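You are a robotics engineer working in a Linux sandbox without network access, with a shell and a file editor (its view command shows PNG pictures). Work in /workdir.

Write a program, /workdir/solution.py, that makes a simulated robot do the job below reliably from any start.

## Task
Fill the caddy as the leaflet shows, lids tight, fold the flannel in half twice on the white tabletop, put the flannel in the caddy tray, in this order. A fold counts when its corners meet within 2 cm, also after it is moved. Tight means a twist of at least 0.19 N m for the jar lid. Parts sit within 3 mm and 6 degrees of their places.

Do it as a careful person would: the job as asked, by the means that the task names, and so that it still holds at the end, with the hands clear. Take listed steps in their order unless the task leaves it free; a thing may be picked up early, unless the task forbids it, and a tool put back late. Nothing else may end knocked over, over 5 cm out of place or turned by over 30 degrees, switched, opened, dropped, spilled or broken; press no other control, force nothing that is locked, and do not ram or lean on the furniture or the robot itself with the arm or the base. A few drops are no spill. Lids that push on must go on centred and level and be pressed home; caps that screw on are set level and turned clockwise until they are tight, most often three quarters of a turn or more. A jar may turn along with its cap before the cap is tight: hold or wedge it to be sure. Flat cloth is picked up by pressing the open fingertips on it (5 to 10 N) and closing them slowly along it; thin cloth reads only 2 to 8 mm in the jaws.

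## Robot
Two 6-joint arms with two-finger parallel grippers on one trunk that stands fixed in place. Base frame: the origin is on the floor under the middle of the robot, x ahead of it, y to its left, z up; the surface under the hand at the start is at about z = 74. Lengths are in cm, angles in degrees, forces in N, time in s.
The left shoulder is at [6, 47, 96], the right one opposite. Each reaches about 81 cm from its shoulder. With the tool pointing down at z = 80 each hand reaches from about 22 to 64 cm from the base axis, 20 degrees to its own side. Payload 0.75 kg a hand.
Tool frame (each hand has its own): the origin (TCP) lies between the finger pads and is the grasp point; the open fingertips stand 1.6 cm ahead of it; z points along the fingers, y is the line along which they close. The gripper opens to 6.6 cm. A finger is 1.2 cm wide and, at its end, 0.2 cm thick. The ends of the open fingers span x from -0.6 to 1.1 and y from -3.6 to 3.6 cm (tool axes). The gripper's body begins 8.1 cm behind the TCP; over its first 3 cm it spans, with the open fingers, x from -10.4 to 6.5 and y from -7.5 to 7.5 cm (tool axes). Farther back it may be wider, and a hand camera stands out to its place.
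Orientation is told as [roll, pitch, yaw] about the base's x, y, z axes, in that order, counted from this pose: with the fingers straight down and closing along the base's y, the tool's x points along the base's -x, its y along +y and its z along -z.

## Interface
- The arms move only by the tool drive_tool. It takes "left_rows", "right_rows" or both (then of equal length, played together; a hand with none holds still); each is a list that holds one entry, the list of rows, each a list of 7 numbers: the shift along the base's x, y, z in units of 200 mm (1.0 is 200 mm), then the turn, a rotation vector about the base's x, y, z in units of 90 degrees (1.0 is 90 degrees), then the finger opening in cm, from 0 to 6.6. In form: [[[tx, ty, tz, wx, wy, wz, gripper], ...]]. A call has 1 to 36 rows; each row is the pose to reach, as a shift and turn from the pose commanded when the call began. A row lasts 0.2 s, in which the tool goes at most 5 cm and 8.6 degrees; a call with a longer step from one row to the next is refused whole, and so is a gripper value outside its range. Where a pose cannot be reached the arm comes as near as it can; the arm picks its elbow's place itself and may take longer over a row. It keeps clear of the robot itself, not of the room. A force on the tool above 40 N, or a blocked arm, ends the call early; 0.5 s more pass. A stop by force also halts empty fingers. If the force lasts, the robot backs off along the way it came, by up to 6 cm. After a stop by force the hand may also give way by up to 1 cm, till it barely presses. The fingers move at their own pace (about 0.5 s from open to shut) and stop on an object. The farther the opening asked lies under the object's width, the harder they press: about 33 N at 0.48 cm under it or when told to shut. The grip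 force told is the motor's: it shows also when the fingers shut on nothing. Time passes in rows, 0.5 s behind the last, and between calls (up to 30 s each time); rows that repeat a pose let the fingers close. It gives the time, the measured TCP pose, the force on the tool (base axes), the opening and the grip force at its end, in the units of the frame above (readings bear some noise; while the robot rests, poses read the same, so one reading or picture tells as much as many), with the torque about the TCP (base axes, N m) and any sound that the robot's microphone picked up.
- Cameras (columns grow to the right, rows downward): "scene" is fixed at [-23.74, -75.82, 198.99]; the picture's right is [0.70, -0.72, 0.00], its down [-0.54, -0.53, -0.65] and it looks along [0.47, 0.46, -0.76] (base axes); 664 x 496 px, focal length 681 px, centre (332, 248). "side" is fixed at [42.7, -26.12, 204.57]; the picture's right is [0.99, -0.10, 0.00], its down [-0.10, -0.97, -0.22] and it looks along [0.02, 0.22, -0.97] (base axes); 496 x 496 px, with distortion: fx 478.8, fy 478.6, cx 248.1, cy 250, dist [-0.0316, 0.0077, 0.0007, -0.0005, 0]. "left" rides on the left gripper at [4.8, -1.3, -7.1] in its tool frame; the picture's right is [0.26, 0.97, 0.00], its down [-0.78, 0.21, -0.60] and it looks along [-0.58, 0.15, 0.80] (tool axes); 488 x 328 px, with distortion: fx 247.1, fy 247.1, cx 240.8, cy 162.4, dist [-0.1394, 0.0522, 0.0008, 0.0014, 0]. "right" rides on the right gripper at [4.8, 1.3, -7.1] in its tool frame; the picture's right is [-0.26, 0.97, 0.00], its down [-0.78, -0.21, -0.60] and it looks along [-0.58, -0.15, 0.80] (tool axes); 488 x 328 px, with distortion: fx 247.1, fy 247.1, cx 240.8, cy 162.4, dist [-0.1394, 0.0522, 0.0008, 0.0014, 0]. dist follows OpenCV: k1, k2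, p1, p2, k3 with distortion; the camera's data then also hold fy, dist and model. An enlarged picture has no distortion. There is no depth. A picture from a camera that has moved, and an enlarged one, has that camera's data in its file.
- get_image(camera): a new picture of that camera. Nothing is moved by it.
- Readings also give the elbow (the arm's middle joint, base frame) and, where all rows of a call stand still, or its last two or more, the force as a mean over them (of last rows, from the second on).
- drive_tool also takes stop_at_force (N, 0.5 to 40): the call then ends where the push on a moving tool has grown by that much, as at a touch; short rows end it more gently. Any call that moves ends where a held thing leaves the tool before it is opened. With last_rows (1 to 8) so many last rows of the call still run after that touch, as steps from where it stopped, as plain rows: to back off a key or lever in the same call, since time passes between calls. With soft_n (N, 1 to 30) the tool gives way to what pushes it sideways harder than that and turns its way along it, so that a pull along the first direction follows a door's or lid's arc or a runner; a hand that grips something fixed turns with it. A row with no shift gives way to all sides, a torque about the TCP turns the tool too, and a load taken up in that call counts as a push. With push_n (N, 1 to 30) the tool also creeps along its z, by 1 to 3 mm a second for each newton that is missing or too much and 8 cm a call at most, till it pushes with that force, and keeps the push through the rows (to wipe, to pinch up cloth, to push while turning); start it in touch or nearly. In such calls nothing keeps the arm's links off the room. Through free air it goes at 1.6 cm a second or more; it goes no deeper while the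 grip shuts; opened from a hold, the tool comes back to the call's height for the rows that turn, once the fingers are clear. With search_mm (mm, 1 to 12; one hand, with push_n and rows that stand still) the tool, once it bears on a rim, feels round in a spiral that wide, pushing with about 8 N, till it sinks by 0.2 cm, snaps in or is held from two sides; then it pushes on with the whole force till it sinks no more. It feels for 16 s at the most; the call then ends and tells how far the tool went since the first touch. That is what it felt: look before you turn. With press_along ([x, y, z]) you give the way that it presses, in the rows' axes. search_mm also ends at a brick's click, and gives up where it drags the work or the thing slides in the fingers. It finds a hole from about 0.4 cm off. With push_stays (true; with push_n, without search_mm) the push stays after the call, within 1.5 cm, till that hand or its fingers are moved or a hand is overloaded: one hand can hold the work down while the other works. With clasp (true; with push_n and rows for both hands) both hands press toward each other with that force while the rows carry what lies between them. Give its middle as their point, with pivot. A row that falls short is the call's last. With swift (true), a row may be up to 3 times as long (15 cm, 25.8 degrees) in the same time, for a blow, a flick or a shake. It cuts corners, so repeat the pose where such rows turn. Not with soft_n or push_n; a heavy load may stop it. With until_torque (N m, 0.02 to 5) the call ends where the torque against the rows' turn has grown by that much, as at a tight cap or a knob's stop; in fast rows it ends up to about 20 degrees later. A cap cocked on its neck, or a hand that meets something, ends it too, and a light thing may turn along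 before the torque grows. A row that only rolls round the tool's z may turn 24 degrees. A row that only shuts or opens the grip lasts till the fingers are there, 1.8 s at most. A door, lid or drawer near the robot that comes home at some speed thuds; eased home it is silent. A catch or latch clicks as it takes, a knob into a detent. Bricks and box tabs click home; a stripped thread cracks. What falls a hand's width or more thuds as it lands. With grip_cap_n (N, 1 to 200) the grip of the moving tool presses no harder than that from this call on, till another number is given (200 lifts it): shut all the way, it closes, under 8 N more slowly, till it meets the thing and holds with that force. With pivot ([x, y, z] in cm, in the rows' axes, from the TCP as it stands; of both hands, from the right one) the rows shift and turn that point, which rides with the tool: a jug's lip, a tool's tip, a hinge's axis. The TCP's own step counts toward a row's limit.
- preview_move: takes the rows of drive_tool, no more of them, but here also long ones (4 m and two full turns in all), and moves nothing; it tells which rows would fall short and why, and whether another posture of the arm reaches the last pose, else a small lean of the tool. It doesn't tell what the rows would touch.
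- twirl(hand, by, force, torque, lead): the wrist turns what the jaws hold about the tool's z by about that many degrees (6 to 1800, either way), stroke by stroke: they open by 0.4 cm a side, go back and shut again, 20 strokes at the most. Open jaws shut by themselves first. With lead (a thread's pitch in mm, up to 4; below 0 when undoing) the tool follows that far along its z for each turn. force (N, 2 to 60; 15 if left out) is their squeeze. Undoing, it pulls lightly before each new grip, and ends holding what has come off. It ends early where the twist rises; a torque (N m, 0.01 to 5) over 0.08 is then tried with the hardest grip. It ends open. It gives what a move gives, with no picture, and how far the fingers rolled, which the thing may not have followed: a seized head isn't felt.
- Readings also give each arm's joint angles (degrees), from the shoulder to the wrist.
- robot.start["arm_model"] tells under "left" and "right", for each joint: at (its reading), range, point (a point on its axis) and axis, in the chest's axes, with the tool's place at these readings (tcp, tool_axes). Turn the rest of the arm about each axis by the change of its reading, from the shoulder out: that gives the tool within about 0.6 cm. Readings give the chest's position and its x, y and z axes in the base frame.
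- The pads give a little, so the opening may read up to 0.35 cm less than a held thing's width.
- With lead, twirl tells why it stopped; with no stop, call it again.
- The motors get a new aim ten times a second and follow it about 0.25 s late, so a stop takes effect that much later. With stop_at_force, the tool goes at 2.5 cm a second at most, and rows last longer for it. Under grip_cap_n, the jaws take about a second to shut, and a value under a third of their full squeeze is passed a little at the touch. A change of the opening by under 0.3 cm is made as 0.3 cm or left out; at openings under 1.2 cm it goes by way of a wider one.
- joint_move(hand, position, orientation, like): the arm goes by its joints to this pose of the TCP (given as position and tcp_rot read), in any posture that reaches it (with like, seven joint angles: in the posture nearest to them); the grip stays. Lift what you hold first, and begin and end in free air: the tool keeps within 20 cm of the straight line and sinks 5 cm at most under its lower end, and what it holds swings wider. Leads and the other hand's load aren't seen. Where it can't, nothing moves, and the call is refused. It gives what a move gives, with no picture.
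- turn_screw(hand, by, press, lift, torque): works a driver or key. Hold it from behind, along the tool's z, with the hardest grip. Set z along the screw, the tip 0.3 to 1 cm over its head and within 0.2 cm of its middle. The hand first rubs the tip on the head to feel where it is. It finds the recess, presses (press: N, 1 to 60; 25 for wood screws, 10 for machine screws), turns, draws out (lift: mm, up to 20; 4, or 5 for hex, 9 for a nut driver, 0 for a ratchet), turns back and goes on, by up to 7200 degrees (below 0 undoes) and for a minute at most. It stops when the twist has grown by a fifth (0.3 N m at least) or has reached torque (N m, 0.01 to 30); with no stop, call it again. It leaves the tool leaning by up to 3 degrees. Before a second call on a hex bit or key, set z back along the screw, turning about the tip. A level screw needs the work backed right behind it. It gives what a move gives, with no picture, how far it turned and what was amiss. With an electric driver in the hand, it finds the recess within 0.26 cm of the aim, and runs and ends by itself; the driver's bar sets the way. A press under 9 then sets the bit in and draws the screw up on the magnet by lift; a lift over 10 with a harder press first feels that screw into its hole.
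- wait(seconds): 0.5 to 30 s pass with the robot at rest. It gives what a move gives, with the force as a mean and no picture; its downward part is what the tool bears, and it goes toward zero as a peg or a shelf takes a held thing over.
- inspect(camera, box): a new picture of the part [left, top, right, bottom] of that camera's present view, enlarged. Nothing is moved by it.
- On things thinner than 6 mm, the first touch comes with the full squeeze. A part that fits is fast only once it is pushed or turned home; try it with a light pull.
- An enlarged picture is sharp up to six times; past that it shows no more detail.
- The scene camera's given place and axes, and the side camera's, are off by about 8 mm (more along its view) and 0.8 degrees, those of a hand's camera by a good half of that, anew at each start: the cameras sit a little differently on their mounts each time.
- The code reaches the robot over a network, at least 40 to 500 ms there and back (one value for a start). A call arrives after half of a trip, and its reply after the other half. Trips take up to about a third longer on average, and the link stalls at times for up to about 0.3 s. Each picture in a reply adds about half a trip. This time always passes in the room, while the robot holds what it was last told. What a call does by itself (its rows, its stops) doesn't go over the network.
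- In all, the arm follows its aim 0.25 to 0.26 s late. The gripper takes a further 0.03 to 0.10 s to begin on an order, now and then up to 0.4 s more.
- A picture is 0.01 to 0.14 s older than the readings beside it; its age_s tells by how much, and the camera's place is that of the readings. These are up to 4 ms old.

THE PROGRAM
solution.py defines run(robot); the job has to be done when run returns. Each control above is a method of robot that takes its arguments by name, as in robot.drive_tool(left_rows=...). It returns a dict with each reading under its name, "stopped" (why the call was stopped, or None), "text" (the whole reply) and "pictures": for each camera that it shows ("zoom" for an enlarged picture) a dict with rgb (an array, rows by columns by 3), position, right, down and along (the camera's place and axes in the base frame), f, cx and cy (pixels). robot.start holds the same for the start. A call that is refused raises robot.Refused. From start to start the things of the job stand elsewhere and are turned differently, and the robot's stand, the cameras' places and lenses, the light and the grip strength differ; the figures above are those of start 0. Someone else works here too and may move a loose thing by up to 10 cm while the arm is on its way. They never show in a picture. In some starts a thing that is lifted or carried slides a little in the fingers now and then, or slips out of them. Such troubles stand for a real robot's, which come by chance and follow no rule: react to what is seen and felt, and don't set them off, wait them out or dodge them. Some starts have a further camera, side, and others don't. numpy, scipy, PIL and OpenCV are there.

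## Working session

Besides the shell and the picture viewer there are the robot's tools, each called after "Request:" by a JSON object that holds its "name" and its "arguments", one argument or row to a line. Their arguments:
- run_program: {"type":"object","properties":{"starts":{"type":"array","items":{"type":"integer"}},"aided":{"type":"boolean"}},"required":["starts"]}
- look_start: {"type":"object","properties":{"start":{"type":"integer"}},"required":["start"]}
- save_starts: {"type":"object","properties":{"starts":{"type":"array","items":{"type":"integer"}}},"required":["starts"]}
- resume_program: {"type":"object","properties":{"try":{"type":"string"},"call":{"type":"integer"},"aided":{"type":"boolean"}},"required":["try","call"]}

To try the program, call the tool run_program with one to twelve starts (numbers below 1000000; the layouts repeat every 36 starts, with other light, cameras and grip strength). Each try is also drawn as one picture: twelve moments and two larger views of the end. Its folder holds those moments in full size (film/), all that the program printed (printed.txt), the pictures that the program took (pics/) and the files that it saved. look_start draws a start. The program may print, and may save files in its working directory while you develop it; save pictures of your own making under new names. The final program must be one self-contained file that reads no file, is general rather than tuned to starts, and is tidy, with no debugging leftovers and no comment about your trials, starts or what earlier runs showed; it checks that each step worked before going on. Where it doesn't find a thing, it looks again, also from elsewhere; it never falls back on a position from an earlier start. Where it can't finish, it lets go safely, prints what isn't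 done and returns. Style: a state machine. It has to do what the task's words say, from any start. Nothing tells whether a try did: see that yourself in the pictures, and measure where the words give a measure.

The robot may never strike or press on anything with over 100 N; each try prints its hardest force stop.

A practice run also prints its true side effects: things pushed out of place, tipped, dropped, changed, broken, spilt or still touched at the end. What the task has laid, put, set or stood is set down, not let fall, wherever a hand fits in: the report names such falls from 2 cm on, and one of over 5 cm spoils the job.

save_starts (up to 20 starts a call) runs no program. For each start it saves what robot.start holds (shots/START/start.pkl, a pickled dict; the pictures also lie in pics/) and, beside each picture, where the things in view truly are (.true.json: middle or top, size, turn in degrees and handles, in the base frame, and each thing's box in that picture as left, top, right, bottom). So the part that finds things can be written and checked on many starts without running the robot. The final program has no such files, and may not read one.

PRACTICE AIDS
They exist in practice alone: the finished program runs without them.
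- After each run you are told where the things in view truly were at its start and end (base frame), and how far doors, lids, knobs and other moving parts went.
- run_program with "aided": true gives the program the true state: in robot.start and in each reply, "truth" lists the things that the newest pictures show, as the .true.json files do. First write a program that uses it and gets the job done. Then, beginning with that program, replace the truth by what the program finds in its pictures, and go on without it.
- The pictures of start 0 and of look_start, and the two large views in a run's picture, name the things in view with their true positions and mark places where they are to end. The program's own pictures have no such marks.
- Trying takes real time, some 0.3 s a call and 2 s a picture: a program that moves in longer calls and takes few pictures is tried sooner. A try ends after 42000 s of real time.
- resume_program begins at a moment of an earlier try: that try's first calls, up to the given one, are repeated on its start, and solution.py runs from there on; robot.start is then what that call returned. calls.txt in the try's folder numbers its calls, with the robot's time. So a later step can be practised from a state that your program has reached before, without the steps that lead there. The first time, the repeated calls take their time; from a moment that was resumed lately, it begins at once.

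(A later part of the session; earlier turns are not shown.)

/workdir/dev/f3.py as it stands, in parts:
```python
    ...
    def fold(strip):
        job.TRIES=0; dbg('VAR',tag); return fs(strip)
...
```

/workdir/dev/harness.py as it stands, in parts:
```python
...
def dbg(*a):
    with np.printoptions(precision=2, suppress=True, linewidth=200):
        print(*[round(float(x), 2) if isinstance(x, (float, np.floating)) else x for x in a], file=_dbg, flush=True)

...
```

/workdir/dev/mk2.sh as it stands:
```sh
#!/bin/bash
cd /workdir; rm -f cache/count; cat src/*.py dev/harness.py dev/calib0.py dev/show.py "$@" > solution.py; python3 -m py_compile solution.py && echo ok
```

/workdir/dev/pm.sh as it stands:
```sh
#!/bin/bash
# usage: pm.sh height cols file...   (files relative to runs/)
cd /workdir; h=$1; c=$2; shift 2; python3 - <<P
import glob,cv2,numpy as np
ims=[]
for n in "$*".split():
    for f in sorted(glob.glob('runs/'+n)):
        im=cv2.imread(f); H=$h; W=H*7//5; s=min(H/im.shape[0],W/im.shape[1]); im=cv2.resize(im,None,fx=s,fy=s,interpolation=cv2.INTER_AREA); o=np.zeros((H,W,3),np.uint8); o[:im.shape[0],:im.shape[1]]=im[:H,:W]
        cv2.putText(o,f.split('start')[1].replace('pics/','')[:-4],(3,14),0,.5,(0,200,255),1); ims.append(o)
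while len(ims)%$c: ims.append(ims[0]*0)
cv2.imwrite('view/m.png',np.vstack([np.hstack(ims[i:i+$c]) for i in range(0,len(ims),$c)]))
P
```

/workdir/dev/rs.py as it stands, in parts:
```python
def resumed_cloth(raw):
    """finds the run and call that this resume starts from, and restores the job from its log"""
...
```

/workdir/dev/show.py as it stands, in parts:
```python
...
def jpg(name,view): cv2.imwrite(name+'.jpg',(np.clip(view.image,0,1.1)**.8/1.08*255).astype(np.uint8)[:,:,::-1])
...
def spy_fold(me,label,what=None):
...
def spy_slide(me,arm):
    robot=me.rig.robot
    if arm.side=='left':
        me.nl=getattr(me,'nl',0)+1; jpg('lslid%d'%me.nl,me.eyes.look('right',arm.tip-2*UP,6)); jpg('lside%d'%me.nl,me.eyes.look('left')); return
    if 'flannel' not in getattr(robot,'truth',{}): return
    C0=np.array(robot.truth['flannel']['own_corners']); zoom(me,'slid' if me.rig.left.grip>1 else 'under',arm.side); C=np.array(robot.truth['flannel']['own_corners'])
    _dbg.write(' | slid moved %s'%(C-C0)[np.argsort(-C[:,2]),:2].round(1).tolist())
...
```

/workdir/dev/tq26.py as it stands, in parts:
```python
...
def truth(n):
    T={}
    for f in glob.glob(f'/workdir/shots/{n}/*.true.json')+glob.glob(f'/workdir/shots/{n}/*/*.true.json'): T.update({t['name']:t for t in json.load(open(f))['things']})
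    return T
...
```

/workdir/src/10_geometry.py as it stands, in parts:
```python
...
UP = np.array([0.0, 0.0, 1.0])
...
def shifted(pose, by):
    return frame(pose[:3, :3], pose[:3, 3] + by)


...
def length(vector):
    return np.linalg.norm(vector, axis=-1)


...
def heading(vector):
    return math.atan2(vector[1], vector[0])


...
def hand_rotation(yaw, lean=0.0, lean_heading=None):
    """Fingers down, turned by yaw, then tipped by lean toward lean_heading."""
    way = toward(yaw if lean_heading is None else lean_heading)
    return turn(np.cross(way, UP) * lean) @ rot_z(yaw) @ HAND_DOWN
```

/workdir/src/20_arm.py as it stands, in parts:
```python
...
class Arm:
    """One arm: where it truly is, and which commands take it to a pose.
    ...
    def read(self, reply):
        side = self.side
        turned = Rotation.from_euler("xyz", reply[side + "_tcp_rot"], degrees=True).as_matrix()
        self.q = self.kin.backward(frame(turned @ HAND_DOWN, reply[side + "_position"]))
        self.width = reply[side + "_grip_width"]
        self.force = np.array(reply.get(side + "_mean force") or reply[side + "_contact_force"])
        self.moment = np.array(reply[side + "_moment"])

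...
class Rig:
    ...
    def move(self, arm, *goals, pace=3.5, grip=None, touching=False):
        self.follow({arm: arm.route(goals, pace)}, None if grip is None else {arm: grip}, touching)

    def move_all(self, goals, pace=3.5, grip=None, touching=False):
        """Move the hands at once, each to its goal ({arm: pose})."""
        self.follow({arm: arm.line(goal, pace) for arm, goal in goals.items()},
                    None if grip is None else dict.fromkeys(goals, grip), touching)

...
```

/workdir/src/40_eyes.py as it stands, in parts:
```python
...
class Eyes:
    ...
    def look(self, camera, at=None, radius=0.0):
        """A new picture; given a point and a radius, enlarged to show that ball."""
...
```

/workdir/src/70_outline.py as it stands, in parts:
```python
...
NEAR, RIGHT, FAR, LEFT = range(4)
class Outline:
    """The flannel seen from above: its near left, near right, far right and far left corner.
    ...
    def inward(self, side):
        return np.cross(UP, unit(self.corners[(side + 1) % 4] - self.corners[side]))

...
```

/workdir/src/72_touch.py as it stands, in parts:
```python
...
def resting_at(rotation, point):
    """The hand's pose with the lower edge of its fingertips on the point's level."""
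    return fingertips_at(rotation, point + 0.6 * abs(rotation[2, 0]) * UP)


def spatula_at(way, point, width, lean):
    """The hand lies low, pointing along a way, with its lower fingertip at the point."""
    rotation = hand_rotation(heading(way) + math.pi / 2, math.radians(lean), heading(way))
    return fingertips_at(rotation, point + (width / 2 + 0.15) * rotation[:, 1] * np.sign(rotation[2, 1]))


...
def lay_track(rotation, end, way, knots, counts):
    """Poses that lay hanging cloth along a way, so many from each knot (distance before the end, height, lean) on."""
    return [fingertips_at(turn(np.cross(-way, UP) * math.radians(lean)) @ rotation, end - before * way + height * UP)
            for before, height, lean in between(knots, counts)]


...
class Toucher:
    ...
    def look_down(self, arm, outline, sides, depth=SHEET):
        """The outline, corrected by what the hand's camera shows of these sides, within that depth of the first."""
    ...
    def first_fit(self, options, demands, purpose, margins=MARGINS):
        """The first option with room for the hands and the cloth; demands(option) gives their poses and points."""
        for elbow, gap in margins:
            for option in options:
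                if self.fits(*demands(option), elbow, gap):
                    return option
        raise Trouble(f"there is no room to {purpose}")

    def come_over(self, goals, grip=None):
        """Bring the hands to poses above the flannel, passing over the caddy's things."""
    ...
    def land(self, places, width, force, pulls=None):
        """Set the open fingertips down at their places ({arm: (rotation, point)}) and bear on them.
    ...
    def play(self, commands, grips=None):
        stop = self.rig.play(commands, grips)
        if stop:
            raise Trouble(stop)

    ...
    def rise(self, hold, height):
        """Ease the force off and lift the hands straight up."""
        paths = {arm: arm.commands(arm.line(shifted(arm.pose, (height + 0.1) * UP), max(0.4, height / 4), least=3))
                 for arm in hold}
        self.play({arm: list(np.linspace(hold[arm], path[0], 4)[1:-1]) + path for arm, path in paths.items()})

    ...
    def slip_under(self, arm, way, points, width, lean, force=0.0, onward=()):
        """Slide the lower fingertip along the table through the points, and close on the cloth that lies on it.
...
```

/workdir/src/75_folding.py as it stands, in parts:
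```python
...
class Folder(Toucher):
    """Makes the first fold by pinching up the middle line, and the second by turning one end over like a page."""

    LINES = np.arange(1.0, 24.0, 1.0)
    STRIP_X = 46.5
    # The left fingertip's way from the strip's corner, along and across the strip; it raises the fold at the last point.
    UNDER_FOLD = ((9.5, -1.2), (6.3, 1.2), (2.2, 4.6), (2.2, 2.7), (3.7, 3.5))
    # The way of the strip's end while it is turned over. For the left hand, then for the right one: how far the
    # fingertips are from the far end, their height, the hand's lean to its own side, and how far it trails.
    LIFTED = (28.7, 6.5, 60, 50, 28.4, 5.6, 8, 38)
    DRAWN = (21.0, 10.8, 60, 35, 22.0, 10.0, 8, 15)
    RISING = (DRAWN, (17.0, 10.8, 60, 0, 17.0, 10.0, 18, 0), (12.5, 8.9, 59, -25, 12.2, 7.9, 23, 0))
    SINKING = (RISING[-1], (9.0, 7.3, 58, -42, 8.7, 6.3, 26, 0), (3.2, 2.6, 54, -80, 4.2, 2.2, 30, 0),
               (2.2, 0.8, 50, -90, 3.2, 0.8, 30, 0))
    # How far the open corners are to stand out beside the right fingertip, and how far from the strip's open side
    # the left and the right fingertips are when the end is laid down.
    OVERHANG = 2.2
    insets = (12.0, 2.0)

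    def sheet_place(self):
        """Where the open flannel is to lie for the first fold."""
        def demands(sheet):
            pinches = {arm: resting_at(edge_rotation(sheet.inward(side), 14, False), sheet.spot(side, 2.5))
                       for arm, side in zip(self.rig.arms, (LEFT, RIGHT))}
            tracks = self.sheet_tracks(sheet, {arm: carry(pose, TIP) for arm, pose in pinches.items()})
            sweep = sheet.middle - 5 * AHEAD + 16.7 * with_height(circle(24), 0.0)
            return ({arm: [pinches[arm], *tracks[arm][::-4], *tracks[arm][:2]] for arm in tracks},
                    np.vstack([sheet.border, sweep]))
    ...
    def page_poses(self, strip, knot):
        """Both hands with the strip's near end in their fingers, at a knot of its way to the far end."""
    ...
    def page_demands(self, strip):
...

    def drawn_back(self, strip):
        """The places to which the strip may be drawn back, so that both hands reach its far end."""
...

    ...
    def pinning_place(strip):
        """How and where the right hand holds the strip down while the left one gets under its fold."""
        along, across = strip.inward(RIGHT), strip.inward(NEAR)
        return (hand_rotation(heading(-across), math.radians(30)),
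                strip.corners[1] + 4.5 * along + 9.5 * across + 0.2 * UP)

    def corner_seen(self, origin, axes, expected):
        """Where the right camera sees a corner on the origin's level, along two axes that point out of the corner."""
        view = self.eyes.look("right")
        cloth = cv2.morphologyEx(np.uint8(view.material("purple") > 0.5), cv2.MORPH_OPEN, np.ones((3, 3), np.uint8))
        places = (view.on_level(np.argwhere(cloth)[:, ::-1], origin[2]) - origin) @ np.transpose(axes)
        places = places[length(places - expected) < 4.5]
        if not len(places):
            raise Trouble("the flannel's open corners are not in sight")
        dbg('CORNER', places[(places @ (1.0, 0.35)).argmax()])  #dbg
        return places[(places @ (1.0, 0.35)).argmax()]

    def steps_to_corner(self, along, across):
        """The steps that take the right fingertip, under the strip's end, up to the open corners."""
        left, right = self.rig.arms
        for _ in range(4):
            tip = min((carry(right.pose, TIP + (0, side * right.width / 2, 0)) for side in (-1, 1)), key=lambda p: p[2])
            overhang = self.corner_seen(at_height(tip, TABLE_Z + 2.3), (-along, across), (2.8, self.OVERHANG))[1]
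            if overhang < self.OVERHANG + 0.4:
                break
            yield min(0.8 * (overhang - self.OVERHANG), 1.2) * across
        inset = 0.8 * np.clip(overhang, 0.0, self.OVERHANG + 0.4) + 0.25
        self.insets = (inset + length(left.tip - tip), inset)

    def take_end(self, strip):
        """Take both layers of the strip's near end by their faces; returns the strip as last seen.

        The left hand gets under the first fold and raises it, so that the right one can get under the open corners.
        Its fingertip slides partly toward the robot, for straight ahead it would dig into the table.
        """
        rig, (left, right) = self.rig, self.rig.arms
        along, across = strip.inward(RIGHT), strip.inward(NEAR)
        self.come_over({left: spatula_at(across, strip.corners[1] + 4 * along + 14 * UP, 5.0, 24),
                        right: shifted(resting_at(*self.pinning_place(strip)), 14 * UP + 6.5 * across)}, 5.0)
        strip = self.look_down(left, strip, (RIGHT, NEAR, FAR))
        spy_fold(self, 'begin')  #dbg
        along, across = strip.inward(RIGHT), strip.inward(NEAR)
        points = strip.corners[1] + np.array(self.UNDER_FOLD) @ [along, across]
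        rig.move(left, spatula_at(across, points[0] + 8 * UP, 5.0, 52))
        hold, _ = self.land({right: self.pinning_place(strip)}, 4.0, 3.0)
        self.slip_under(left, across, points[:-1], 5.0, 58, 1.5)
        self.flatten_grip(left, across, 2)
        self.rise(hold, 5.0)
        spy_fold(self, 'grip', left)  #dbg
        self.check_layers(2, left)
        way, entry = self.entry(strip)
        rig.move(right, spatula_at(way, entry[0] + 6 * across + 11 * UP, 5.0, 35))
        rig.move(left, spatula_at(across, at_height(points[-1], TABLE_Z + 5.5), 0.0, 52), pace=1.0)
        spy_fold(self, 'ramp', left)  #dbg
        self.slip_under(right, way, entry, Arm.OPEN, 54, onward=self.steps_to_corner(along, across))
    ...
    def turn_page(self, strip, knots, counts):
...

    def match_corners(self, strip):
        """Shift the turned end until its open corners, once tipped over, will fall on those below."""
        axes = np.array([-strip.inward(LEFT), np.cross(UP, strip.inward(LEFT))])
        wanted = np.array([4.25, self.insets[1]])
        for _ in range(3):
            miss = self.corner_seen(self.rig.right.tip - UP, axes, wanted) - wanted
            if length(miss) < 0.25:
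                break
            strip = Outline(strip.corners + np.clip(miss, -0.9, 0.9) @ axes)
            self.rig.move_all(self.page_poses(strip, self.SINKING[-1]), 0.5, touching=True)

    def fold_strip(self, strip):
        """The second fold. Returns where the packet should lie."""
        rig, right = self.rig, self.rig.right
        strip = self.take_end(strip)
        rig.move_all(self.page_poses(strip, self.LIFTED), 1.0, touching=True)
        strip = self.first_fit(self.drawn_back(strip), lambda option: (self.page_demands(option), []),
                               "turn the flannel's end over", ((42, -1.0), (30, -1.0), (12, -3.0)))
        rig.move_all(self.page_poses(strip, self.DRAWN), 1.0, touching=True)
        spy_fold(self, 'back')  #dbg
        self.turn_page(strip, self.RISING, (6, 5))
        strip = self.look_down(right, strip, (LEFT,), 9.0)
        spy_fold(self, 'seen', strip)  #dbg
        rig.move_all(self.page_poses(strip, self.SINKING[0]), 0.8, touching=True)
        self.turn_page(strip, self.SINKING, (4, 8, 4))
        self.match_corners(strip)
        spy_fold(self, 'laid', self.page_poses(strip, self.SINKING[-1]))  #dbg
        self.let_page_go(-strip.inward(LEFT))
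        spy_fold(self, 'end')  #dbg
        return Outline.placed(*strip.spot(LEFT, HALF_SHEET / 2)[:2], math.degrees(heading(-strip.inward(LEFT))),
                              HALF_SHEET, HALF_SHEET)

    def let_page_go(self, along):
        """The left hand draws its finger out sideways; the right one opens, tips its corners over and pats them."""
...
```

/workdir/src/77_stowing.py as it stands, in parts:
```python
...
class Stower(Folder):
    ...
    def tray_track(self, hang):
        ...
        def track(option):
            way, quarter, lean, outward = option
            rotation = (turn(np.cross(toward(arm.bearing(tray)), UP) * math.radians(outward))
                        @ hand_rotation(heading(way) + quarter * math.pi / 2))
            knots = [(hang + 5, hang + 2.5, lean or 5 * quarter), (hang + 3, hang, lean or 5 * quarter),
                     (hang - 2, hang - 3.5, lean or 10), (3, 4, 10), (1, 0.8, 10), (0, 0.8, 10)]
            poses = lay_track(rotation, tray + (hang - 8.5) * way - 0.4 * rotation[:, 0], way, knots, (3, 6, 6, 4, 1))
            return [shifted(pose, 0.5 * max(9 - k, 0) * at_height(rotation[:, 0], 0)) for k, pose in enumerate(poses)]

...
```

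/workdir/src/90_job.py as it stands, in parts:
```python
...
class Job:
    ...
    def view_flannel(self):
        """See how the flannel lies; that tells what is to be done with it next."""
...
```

```bash
cd /workdir && python3 - <<'P'
import re
f='src/75_folding.py'; s=open(f).read()
s=s.replace("""    # The left fingertip's way from the strip's corner, along and across the strip; it raises the fold at the last point.
    UNDER_FOLD = ((9.5, -1.2), (6.3, 1.2), (2.2, 4.6), (2.2, 2.7), (3.7, 3.5))
""","""    # The left fingertip's way from the strip's corner, along and across the strip; it raises the fold at the last point.
    UNDER_FOLD = ((12.0, -0.8), (2.5, 1.0), (9.0, 2.4), (2.2, 4.2), (2.2, 2.7), (3.7, 3.5))
""")
s=s.replace("(9.0, 7.3, 58, -42, 8.7, 6.3, 26, 0)","(8.7, 7.3, 58, -42, 8.3, 6.3, 26, 0)")
s=s.replace("""        inset = 0.8 * np.clip(overhang, 0.0, self.OVERHANG + 0.4) + 0.25
        self.insets = (inset + length(left.tip - tip), inset)
""","""        inset = 0.75 * np.clip(overhang, 0.0, self.OVERHANG + 0.4) - 0.25
        self.insets = (inset + length(left.tip - tip) + 0.4, inset)
""")
s=s.replace("Its fingertip slides partly toward the robot, for straight ahead it would dig into the table.","Its fingertip saws to and fro along the fold, for straight ahead it would push the fold along.")
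a=s.index("    def match_corners"); b=s.index("        spy_fold(self, 'laid'")
s=s[:a]+'''    def lay_page(self, strip, amends):
        """Turn the held end over onto the far end, beyond it by the amends.

        Returns the strip as aimed at, and by how much the open corners would fall short of those below.
        """
        rig, right = self.rig, self.rig.right
        rig.move_all(self.page_poses(strip, self.DRAWN), 1.0, touching=True)
        spy_fold(self, 'back')  #dbg
        self.turn_page(strip, self.RISING, (6, 5))
        strip = Outline(self.look_down(right, strip, (LEFT,), 9.0).corners + amends)
        spy_fold(self, 'seen', strip)  #dbg
        rig.move_all(self.page_poses(strip, self.SINKING[0]), 0.8, touching=True)
        self.turn_page(strip, self.SINKING, (4, 8, 4))
        spy_fold(self, 'laid', self.page_poses(strip, self.SINKING[-1]))  #dbg
        axes = np.array([-strip.inward(LEFT), np.cross(UP, strip.inward(LEFT))])
        wanted = np.array([4.1, self.insets[1] + 0.35])
        return strip, (self.corner_seen(right.tip - UP, axes, wanted) - wanted) @ axes

    def fold_strip(self, strip):
        """The second fold; the end is turned back and laid anew if its corners miss. Returns where the packet lies."""
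        strip = self.take_end(strip)
        self.rig.move_all(self.page_poses(strip, self.LIFTED), 1.0, touching=True)
        drawn = self.first_fit(self.drawn_back(strip), lambda option: (self.page_demands(option), []),
                               "turn the flannel's end over", ((42, -1.0), (30, -1.0), (12, -3.0)))
        amends = np.zeros(3)
        strip, miss = self.lay_page(drawn, amends)
        for allowed in self.MISSES:
            if length(miss) > allowed:
                self.turn_page(strip, self.SINKING[::-1], (4, 8, 4))
                self.turn_page(strip, self.RISING[::-1], (5, 6))
                amends += 0.7 * np.clip(miss, -1.5, 1.5)
                strip, miss = self.lay_page(drawn, amends)
'''+s[s.index("        self.let_page_go(-strip"):]
s=s.replace("""    insets = (12.0, 2.0)
""","""    insets = (12.0, 2.0)
    MISSES = (0.7, 1.0)
""")
open(f,'w').write(s)
f='src/77_stowing.py'; s=open(f).read()
s=s.replace("""            knots = [(hang + 5, hang + 2.5, lean or 5 * quarter), (hang + 3, hang, lean or 5 * quarter),
                     (hang - 2, hang - 3.5, lean or 10), (3, 4, 10), (1, 0.8, 10), (0, 0.8, 10)]
            poses = lay_track(rotation, tray + (hang - 8.5) * way - 0.4 * rotation[:, 0], way, knots, (3, 6, 6, 4, 1))
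""","""            knots = [(hang + 8, hang + 2.5, lean or 5 * quarter), (hang + 6.5, hang - 1, lean or 5 * quarter),
                     (hang, hang - 4.5, lean or 10), (3, 3.5, 10), (1, 0.8, 10), (0, 0.8, 10)]
            poses = lay_track(rotation, tray + (hang - 8.5) * way - 0.4 * rotation[:, 0], way, knots, (4, 7, 7, 4, 1))
""")
open(f,'w').write(s)
P
cat > cache/var <<'E'
[dict(watch=1), dict(MISSES=(0.0,0.7)), {}]
E
dev/mk2.sh dev/rs.py dev/exp93.py
```

```text
ok
```

Request:
{"name": "resume_program", "arguments": {
  "try": "162_start10044",
  "call": 518,
  "aided": true
}}

```text
start 10044: the program ran to its end; ended at 1009 s after 50 calls; force stops 0; side effects: none; picture: runs/167_start10044/film.png
truly, at the start (base frame, cm): caddy middle [44.4, -29.0, 75.5], turned -68.0 degrees; soaking jar middle [36.8, 34.5, 76.8], turned 49.0 degrees; ring sieve middle [37.9, 56.6, 76.3], turned -4.0 degrees; silver wash bottle middle [39.3, 24.6, 78.5], turned 122.0 degrees; eye loupe middle [27.8, 15.1, 76.2], turned 4.0 degrees; ring brush middle [43.7, 37.4, 78.5], turned -106.0 degrees; jar lid middle [26.2, 40.6, 74.7], turned 100.0 degrees; bottle cap middle [53.2, 44.6, 75.0], turned -69.0 degrees; flannel middle [48.2, 4.5, 74.2], its own corners [[31.9, 17.2, 74.1], [34.9, -11.2, 74.3], [64.5, -8.3, 74.1], [61.6, 20.2, 74.1]], 96% lying open; white tabletop top [56.2, 7.5, 74.0], turned -90.0 degrees; caddy tray top [48.7, -27.3, 74.8], turned -68.0 degrees
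truly, at the end (base frame, cm): caddy middle [44.4, -29.0, 75.5], turned -68.0 degrees; soaking jar middle [32.7, -26.7, 77.6], turned 179.0 degrees; silver wash bottle middle [33.6, -34.1, 79.3], turned 83.0 degrees; eye loupe middle [36.0, -40.3, 77.0], turned -10.0 degrees; ring brush middle [39.4, -35.3, 79.3], turned 154.0 degrees; jar lid middle [32.7, -26.7, 80.0], turned 87.0 degrees; bottle cap middle [33.6, -34.1, 83.4], turned -142.0 degrees; flannel middle [48.1, -26.7, 75.2], its own corners [[43.4, -35.3, 74.9], [44.4, -36.0, 75.6], [44.5, -36.0, 75.2], [43.8, -35.7, 74.9]], 27% lying open; white tabletop top [56.2, 7.5, 74.0], turned -90.0 degrees; caddy tray top [48.7, -27.3, 74.8], turned -68.0 degrees; leaflet middle [75.6, -12.2, 87.3], turned -93.0 degrees
done
```

Request:
{"name": "resume_program", "arguments": {
  "try": "162_start10041",
  "call": 578,
  "aided": true
}}

```text
start 10041: the program ran to its end; ended at 1003 s after 34 calls; force stops 0; side effects: none; picture: runs/168_start10041/film.png
truly, at the start (base frame, cm): caddy middle [46.9, -31.1, 75.5], turned 70.0 degrees; soaking jar middle [32.6, 27.9, 76.8], turned -9.0 degrees; ring sieve middle [32.9, 40.0, 76.3], turned 20.0 degrees; silver wash bottle middle [48.6, 54.3, 78.5], turned 135.0 degrees; eye loupe middle [44.2, 34.2, 76.2], turned -122.0 degrees; ring brush middle [26.3, 32.2, 78.5], turned -59.0 degrees; jar lid middle [54.0, 41.6, 74.7], turned 42.0 degrees; bottle cap middle [50.0, 23.3, 75.0], turned -127.0 degrees; flannel middle [47.0, 6.3, 74.2], its own corners [[30.8, 19.1, 74.1], [33.6, -9.3, 74.3], [63.2, -6.6, 74.1], [60.5, 21.9, 74.1]], 97% lying open; white tabletop top [56.2, 7.5, 74.0], turned -90.0 degrees; caddy tray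 top [42.6, -29.5, 74.8], turned 70.0 degrees
truly, at the end (base frame, cm): caddy middle [46.9, -31.1, 75.5], turned 70.0 degrees; soaking jar middle [54.1, -40.4, 77.6], turned -129.0 degrees; silver wash bottle middle [58.5, -34.4, 79.3], turned 34.0 degrees; eye loupe middle [60.7, -28.2, 77.0], turned 38.0 degrees; ring brush middle [54.8, -29.7, 79.4], turned -165.0 degrees; jar lid middle [54.1, -40.4, 80.0], turned -19.0 degrees; bottle cap middle [58.5, -34.4, 83.4], turned 164.0 degrees; flannel middle [45.9, 0.4, 74.3], its own corners [[61.3, -5.1, 74.1], [31.5, -6.7, 74.1], [31.5, -6.9, 74.3], [61.3, -5.5, 74.3]], 49% lying open; white tabletop top [56.2, 7.5, 74.0], turned -90.0 degrees; caddy tray top [42.6, -29.5, 74.8], turned 70.0 degrees; leaflet middle [77.1, -5.0, 87.3], turned -91.0 degrees
fold_twice: the fingers do not hold the flannel as meant
not done: fold it again, put it in the tray
```

```bash
cd /workdir; tail -n +4 runs/16[78]*/debug.txt | grep -v "^SLID\|caddy_view"; dev/pm.sh 300 4 167_*/lay* 168_*/{end,tray}.jpg
```

```text
==> runs/167_start10044/debug.txt <==
DOWN right [0.62 0.   0.88 0.69] [0.2  0.14 0.   0.36]
 | slid moved [[0.0, 0.0], [0.0, 0.0], [0.0, 0.0], [0.0, 0.0]]SCOOP right 0.23 0.33
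 | scoop 0.33 pushed -0.4 -0.2 -0.7 -1.2 | hang 10.4 true 9.1 9.9 10.0 9.8unmoved 0.9 38 [ 0.21  0.15 -0.28]
TRAY [-1.  0.] (-1, 0, 0)
UNCURL -30.0
LAY 1 [19.85 18.78 19.   17.81] [ 9.41  9.42  9.94 10.22] [4.8 4.2 4.4 4.7]
LAY 5 [18.15 17.11 17.3  16.02] [7.45 7.36 7.98 8.22] [1.4 0.7 1.  1.2]
LAY 10 [14.96 14.7  13.71 12.53] [6.84 6.95 6.99 7.27] [0.6 0.5 0.2 0.1]
LAY 14 [13.38 12.93 12.28 11.99] [6.75 6.79 7.07 7.28] [0.9 0.4 0.5 0.9]
LAY 19 [8.26 8.33 7.7  7.09] [7.2  7.01 7.52 7.71] [1.5 1.2 0.9 0.9]
LAY 24 [6.45 6.43 5.9  5.38] [7.13 6.91 7.45 7.68] [1.6 1.2 0.9 0.9]
 | tray SPREAD 1.41 along 6.5 6.6 6.0 5.5 side 7.2 7.1 7.6 7.8 z 1.6
SEEN 50 2 [ 48.2 -27.1 -70.8] [14.6 14.9 15.  14.8] [1. 1. 1. 1.] true spread 1.41 x [ 0.4  0.4 -0.6 -0.1] y [ 0.3  0.4 -0.4 -0.2]

==> runs/168_start10041/debug.txt <==
DOWN left [0.88 0.81 0.44 0.  ] [0.49 0.3  0.17 0.71]

F2SLID left [ 5.  -5.4 -7.4] [-0.04  0.01 -0.17]
SCOOP left -0.15 0.0
 | grip 0.00 Q -0.1 0.3
TROUBLE 24 fold_twice the fingers do not hold the flannel as meant [(array([34.01,  6.59, 75.58]), 0.0), (array([36.42, -1.82, 80.77]), 4.03)]
```

View /workdir/view/m.png

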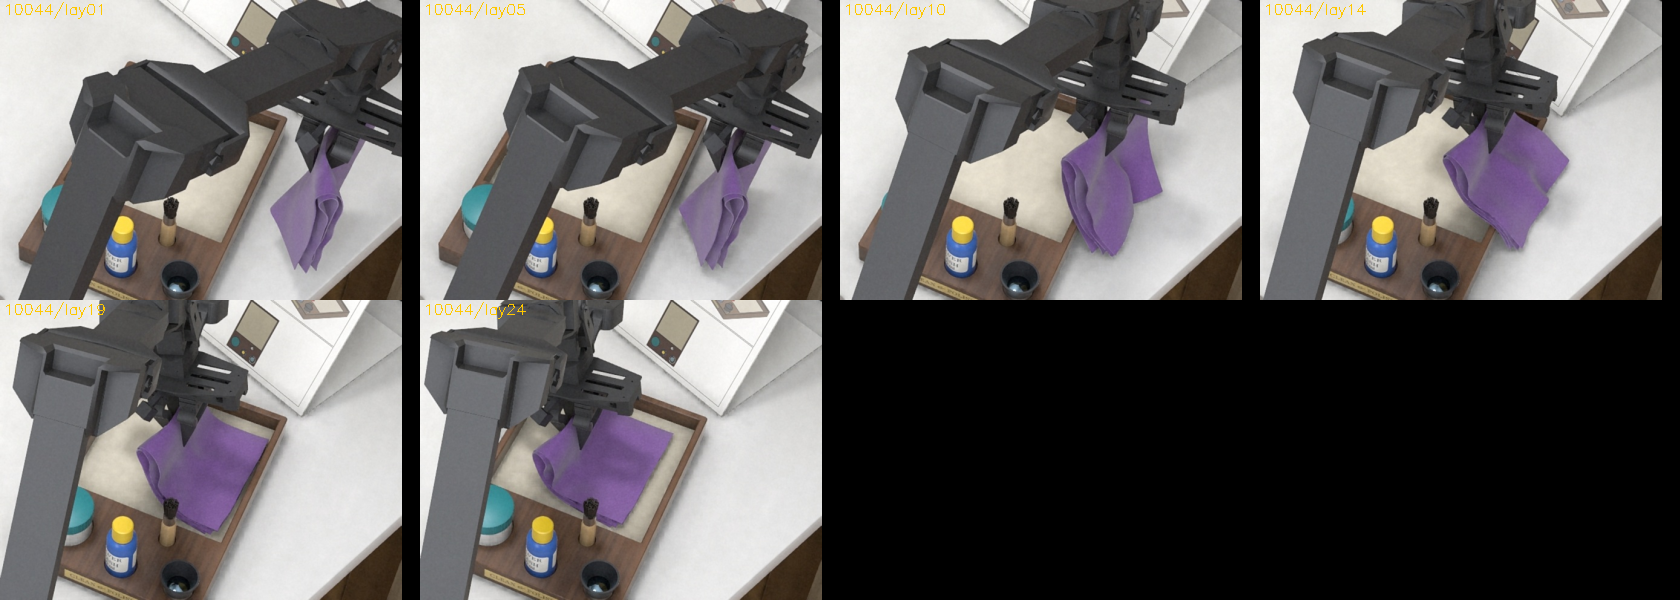

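```bash
cd /workdir && dev/pm.sh 330 4 168_*/{lslid1,lside1,grip}.jpg 166_*/lside1.jpg 164_*/lside1.jpg 163_*/{lslid1,lside1}.jpg; head -3 runs/168*/debug.txt | cut -c1-200;  head -3 runs/166*/debug.txt | cut -c1-200
```

```text
FROM 162_start10041 578 0.07
VAR {'MISSES': (0.0, 0.7)}
SEEN 5 1 [ 46.9   0.2 -90.6] [30.3 15.  29.8 14.9] [1. 1. 1. 1.] true gaps [0.3 0.7]
FROM 162_start10041 578 0.07
VAR {'stop': 'ramp', 'UNDER_FOLD': ((12, -0.8), (2.5, 1.0), (9, 2.4), (2.2, 4.2), (2.2, 2.7), (3.7, 3.5))}
SEEN 5 1 [ 46.9   0.2 -90.6] [30.3 15.  29.8 14.9] [1. 1. 1. 1.] true gaps [0.3 0.7]
```

View /workdir/view/m.png

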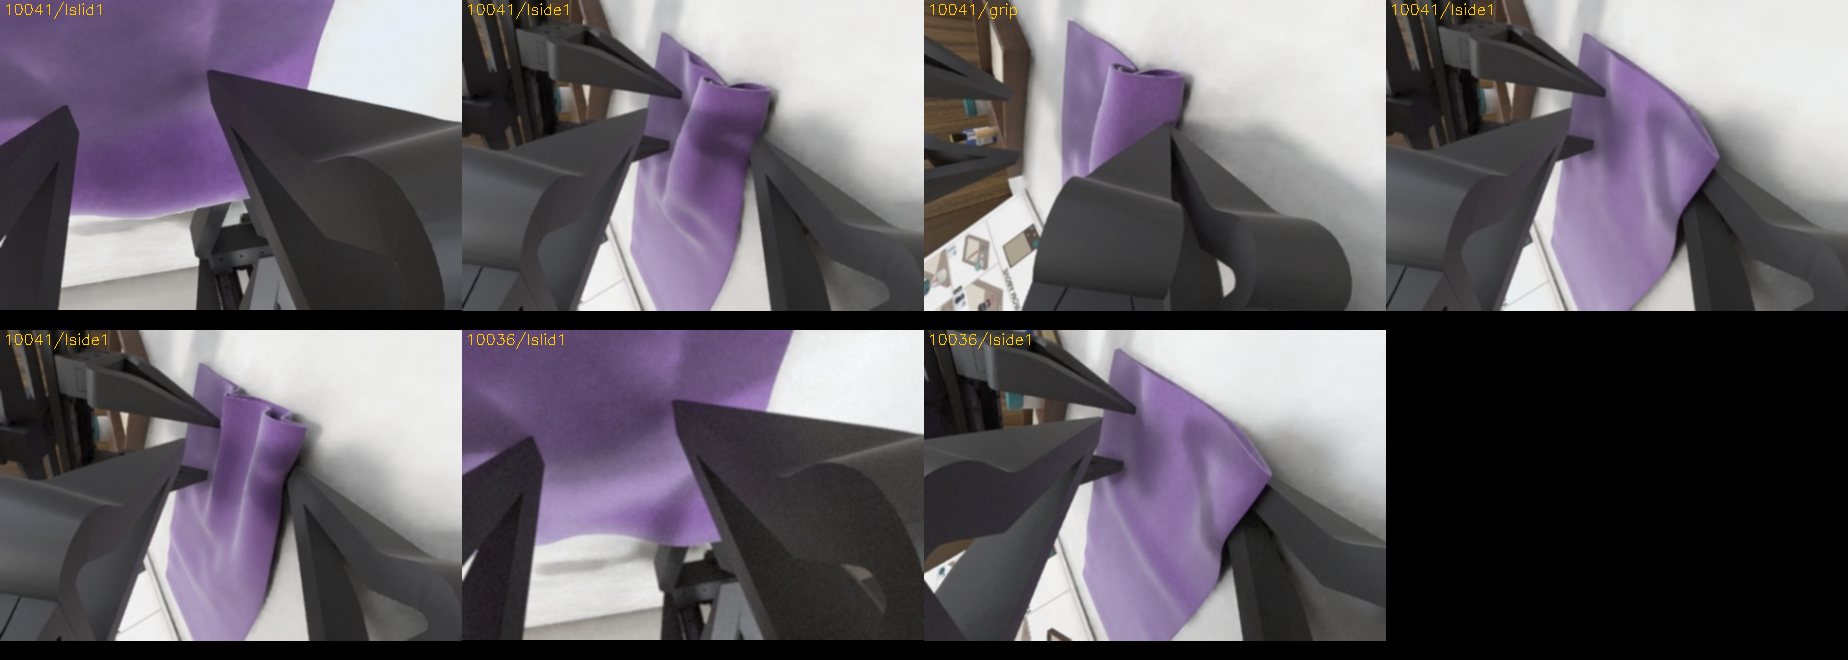

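```bash
cd /workdir && cat > dev/exp94.py <<'E'
def main(raw):
    robot,job=resumed_cloth(raw); F=job.folder; rig=job.rig; left,right=rig.arms; job.view_flannel(); strip=job.flannel
    along, across = strip.inward(RIGHT), strip.inward(NEAR)
    F.come_over({left: spatula_at(across, strip.corners[1] + 4 * along + 14 * UP, 5.0, 24), right: shifted(resting_at(*F.pinning_place(strip)), 14 * UP + 6.5 * across)}, 5.0)
    strip = F.look_down(left, strip, (RIGHT, NEAR, FAR)); C0=np.array(robot.truth['flannel']['own_corners']); o=np.argsort(C0[:,0])
    along, across = strip.inward(RIGHT), strip.inward(NEAR); P=lambda a,c: strip.corners[1]+a*along+c*across
    rig.move(left, spatula_at(across, P(5,-2) + 8 * UP, 5.0, 52), spatula_at(across, P(5,-2) + 1 * UP, 5.0, 56))
    for k,(a,c,w0,w1,force) in enumerate([(6.5,9,6,3.5,6),(6.5,6,6,3.5,6),(6.5,3,6,4,6)]):
        rot=hand_rotation(heading(-across), math.radians(30))
        hold,_=F.land({right:(rot,P(a,c)+0.2*UP)},w0,force)
        W=np.arange(w0,w1-0.01,-0.5)[1:]
        F.play({right:[hold[right]]*(len(W)+2)},{right:W})
        jpg('a%dl'%k,job.eyes.look('left')); jpg('a%dr'%k,job.eyes.look('right')); C=np.array(robot.truth['flannel']['own_corners']); dbg('ARCH',k,right.width,(C-C0)[o].ravel())
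        F.play({right:[hold[right]]*(len(W)+2)},{right:W[::-1]+0.5})
        F.rise(hold,3.0)
        jpg('a%dz'%k,job.eyes.look('left')); C=np.array(robot.truth['flannel']['own_corners']); dbg('FLAT',k,right.width,(C-C0)[o].ravel())
E
dev/mk2.sh dev/rs.py dev/exp94.py
```

```text
ok
```

Request:
{"name": "resume_program", "arguments": {
  "try": "162_start10041",
  "call": 578,
  "aided": true
}}

```text
start 10041: the program ran to its end; ended at 1007 s after 44 calls; force stops 0; side effects: none; picture: runs/169_start10041/film.png
truly, at the start (base frame, cm): caddy middle [46.9, -31.1, 75.5], turned 70.0 degrees; soaking jar middle [32.6, 27.9, 76.8], turned -9.0 degrees; ring sieve middle [32.9, 40.0, 76.3], turned 20.0 degrees; silver wash bottle middle [48.6, 54.3, 78.5], turned 135.0 degrees; eye loupe middle [44.2, 34.2, 76.2], turned -122.0 degrees; ring brush middle [26.3, 32.2, 78.5], turned -59.0 degrees; jar lid middle [54.0, 41.6, 74.7], turned 42.0 degrees; bottle cap middle [50.0, 23.3, 75.0], turned -127.0 degrees; flannel middle [47.0, 6.3, 74.2], its own corners [[30.8, 19.1, 74.1], [33.6, -9.3, 74.3], [63.2, -6.6, 74.1], [60.5, 21.9, 74.1]], 97% lying open; white tabletop top [56.2, 7.5, 74.0], turned -90.0 degrees; caddy tray top [42.6, -29.5, 74.8], turned 70.0 degrees
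truly, at the end (base frame, cm): caddy middle [46.9, -31.1, 75.5], turned 70.0 degrees; soaking jar middle [54.1, -40.4, 77.6], turned -129.0 degrees; silver wash bottle middle [58.5, -34.4, 79.3], turned 34.0 degrees; eye loupe middle [60.7, -28.2, 77.0], turned 38.0 degrees; ring brush middle [54.8, -29.7, 79.4], turned -165.0 degrees; jar lid middle [54.1, -40.4, 80.0], turned -19.0 degrees; bottle cap middle [58.5, -34.4, 83.4], turned 164.0 degrees; flannel middle [45.9, 0.7, 74.2], its own corners [[60.6, -6.3, 74.1], [31.5, -6.1, 74.1], [31.4, -6.2, 74.3], [60.4, -6.8, 74.3]], 50% lying open; white tabletop top [56.2, 7.5, 74.0], turned -90.0 degrees; caddy tray top [42.6, -29.5, 74.8], turned 70.0 degrees; leaflet middle [77.1, -5.0, 87.3], turned -91.0 degrees
```

```bash
cd /workdir; tail -n +4 runs/169*/debug.txt ; dev/pm.sh 330 3 169_*/a[012]?.jpg
```

```text
ARCH 0 3.5 [ 1.5  0.1  0.   1.5  0.1  0.  -1.4 -0.3  0.  -1.4 -0.2  0. ]
FLAT 0 5.95 [ 0.2  0.2  0.   0.1  0.3  0.  -0.6 -0.3  0.  -0.7 -0.2  0. ]
ARCH 1 3.47 [ 0.8  0.9  0.   0.7  1.   0.  -1.5  0.1  0.  -1.6  0.2  0. ]
FLAT 1 5.95 [ 0.2  0.6  0.   0.   0.6  0.  -0.7  0.   0.  -0.8  0.1  0. ]
ARCH 2 4.03 [ 0.2  1.4  0.   0.   1.5  0.  -1.3  0.5  0.  -1.5  0.7  0. ]
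FLAT 2 6.01 [ 0.   0.9  0.  -0.2  1.   0.  -0.8  0.3  0.  -1.   0.5  0. ]
```

View /workdir/view/m.png

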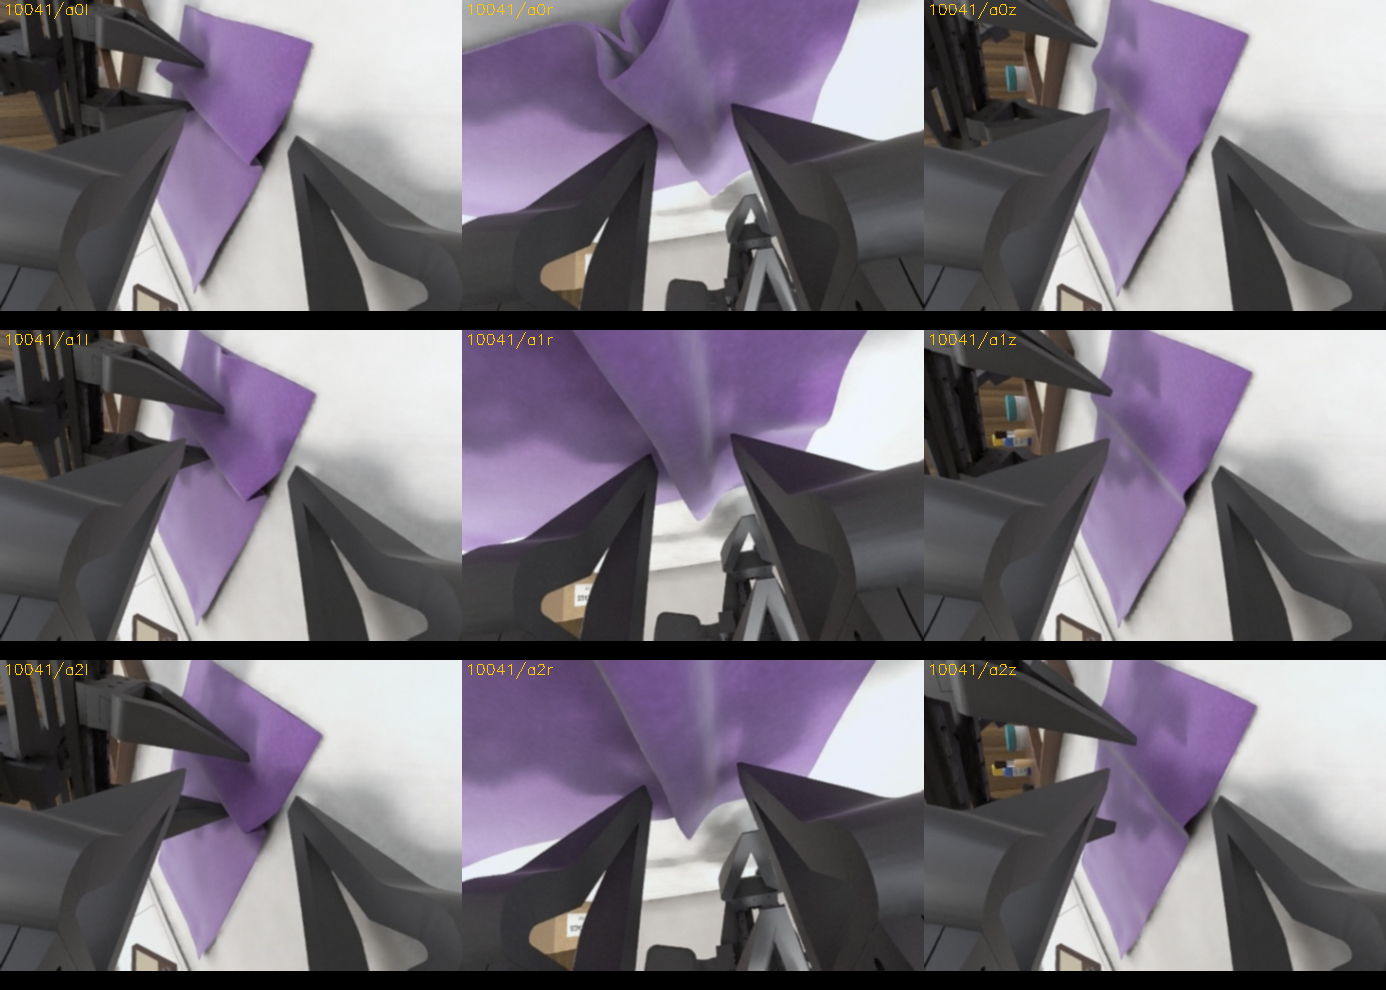

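```bash
cd /workdir && python3 - <<'P'
f='src/75_folding.py'; s=open(f).read()
s=s.replace("((12.0, -0.8), (2.5, 1.0), (9.0, 2.4), (2.2, 4.2), (2.2, 2.7), (3.7, 3.5))","((8.2, -1.2), (5.9, 1.7), (2.2, 4.2), (2.2, 2.7), (3.7, 3.5))")
s=s.replace("strip.corners[1] + 4.5 * along + 9.5 * across + 0.2 * UP)","strip.corners[1] + 7.0 * along + 8.0 * across + 0.2 * UP)")
s=s.replace('"""How and where the right hand holds the strip down while the left one gets under its fold."""','"""How and where the right hand bears on the strip while the left one gets under its fold."""')
s=s.replace('''        Its fingertip saws to and fro along the fold, for straight ahead it would push the fold along.
''','''        It goes in through an arch, which the right fingers push up across the strip.
''')
s=s.replace('''        hold, _ = self.land({right: self.pinning_place(strip)}, 4.0, 3.0)
        self.slip_under(left, across, points[:-1], 5.0, 58, 1.5)
''','''        hold, _ = self.land({right: self.pinning_place(strip)}, 5.8, 5.0)
        self.slide_fingers(right, hold, 3.2)
        self.slip_under(left, across, points[:2], 5.0, 58, 1.0, self.steps_from_arch(hold, points[1:-1]))
''')
s=s.replace('''    def corner_seen(''','''    def slide_fingers(self, arm, hold, width):
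        self.play({arm: [hold[arm]] * 8}, {arm: np.linspace(arm.grip, width, 7)[1:]})

    def steps_from_arch(self, hold, points):
        """The left fingertip's steps through the points, once the right hand has spread the arch flat again."""
        spy_slide(self, self.rig.left)  #dbg
        self.slide_fingers(self.rig.right, hold, Arm.OPEN)
        yield from np.diff(points, axis=0)

    def corner_seen(''')
open(f,'w').write(s)
P
echo "[dict(MISSES=(0.0,0.7)), {}]" > cache/var
dev/mk2.sh dev/rs.py dev/exp93.py
```

```text
ok
```

Request:
{"name": "resume_program", "arguments": {
  "try": "162_start10041",
  "call": 578,
  "aided": true
}}

```text
start 10041: the program ran to its end; ended at 1052 s after 67 calls; force stops 0; side effects: none; picture: runs/170_start10041/film.png
truly, at the start (base frame, cm): caddy middle [46.9, -31.1, 75.5], turned 70.0 degrees; soaking jar middle [32.6, 27.9, 76.8], turned -9.0 degrees; ring sieve middle [32.9, 40.0, 76.3], turned 20.0 degrees; silver wash bottle middle [48.6, 54.3, 78.5], turned 135.0 degrees; eye loupe middle [44.2, 34.2, 76.2], turned -122.0 degrees; ring brush middle [26.3, 32.2, 78.5], turned -59.0 degrees; jar lid middle [54.0, 41.6, 74.7], turned 42.0 degrees; bottle cap middle [50.0, 23.3, 75.0], turned -127.0 degrees; flannel middle [47.0, 6.3, 74.2], its own corners [[30.8, 19.1, 74.1], [33.6, -9.3, 74.3], [63.2, -6.6, 74.1], [60.5, 21.9, 74.1]], 97% lying open; white tabletop top [56.2, 7.5, 74.0], turned -90.0 degrees; caddy tray top [42.6, -29.5, 74.8], turned 70.0 degrees
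truly, at the end (base frame, cm): caddy middle [46.9, -31.1, 75.5], turned 70.0 degrees; soaking jar middle [54.1, -40.4, 77.6], turned -129.0 degrees; silver wash bottle middle [58.5, -34.4, 79.3], turned 34.0 degrees; eye loupe middle [60.7, -28.2, 77.0], turned 38.0 degrees; ring brush middle [54.8, -29.7, 79.4], turned -165.0 degrees; jar lid middle [54.1, -40.4, 80.0], turned -19.0 degrees; bottle cap middle [58.5, -34.4, 83.4], turned 164.0 degrees; flannel middle [38.4, 0.5, 74.5], its own corners [[46.4, -6.3, 74.1], [43.3, -6.7, 75.2], [44.6, -5.8, 74.5], [45.8, -7.1, 74.3]], 28% lying open; white tabletop top [56.2, 7.5, 74.0], turned -90.0 degrees; caddy tray top [42.6, -29.5, 74.8], turned 70.0 degrees; leaflet middle [77.1, -5.0, 87.3], turned -91.0 degrees
fold_twice: the flannel is not where it was
not done: fold it again, put it in the tray
```

```bash
cd /workdir; tail -n +4 runs/170*/debug.txt | grep -v "^SLID right\|caddy_view"; dev/pm.sh 330 4 170_*/{lside1,lside2,grip,ramp,laid,end,tray}.jpg
```

```text
DOWN left [0.81 0.88 0.44 0.  ] [0.51 0.26 0.12 0.81]

F2SLID left [ 7.3 -4.2 -7.3] [-0.14  0.07 -0.3 ]
SLID left [ 5.8 -4.9 -7.8] [-0.13  0.12 -0.14]
SLID left [ 4.8 -5.9 -8.7] [-0.13  0.14 -0.16]
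SCOOP left -0.15 0.25
 | grip 0.25 Q 0.1 0.1 | ramp 0.25 Q -0.3 1.9SLID right [ 1.8  6.1 -5.5] [ 0.07 -0.11 -0.14]
CORNER [3.52 3.94]
CORNER [3.19 2.6 ]
 | slid moved [[0.0, 0.0], [0.0, 0.0], [0.0, 0.0], [0.0, 0.0]]SCOOP right -0.22 0.25
 | clamp 0.25 Q-tip -2.9 -2.5 2.7 d 0.3 -0.3 0.2INSETS 11.99 1.7
 | back E 49.2 -5.7DOWN right [0.   0.   0.31 1.  ] [3.16 1.5  0.22 1.7 ]
 | seen err -0.0 -0.2 yaw 4 | laid Q-tip 0.2 -2.3 3.0 Emoved 0.8 0.5 missL -0.4 -0.6 0.2 missR -0.6 0.7 0.3CORNER [4.69 1.36]
 | back E 46.0 -6.7DOWN right [0.06 0.   0.19 0.  ] [2.55 2.63 3.5  0.69]

TROUBLE 57 fold_twice the flannel is not where it was [(array([38.4 ,  6.87, 83.76]), 0.22), (array([38.05, -4.56, 83.46]), 0.25)]
```

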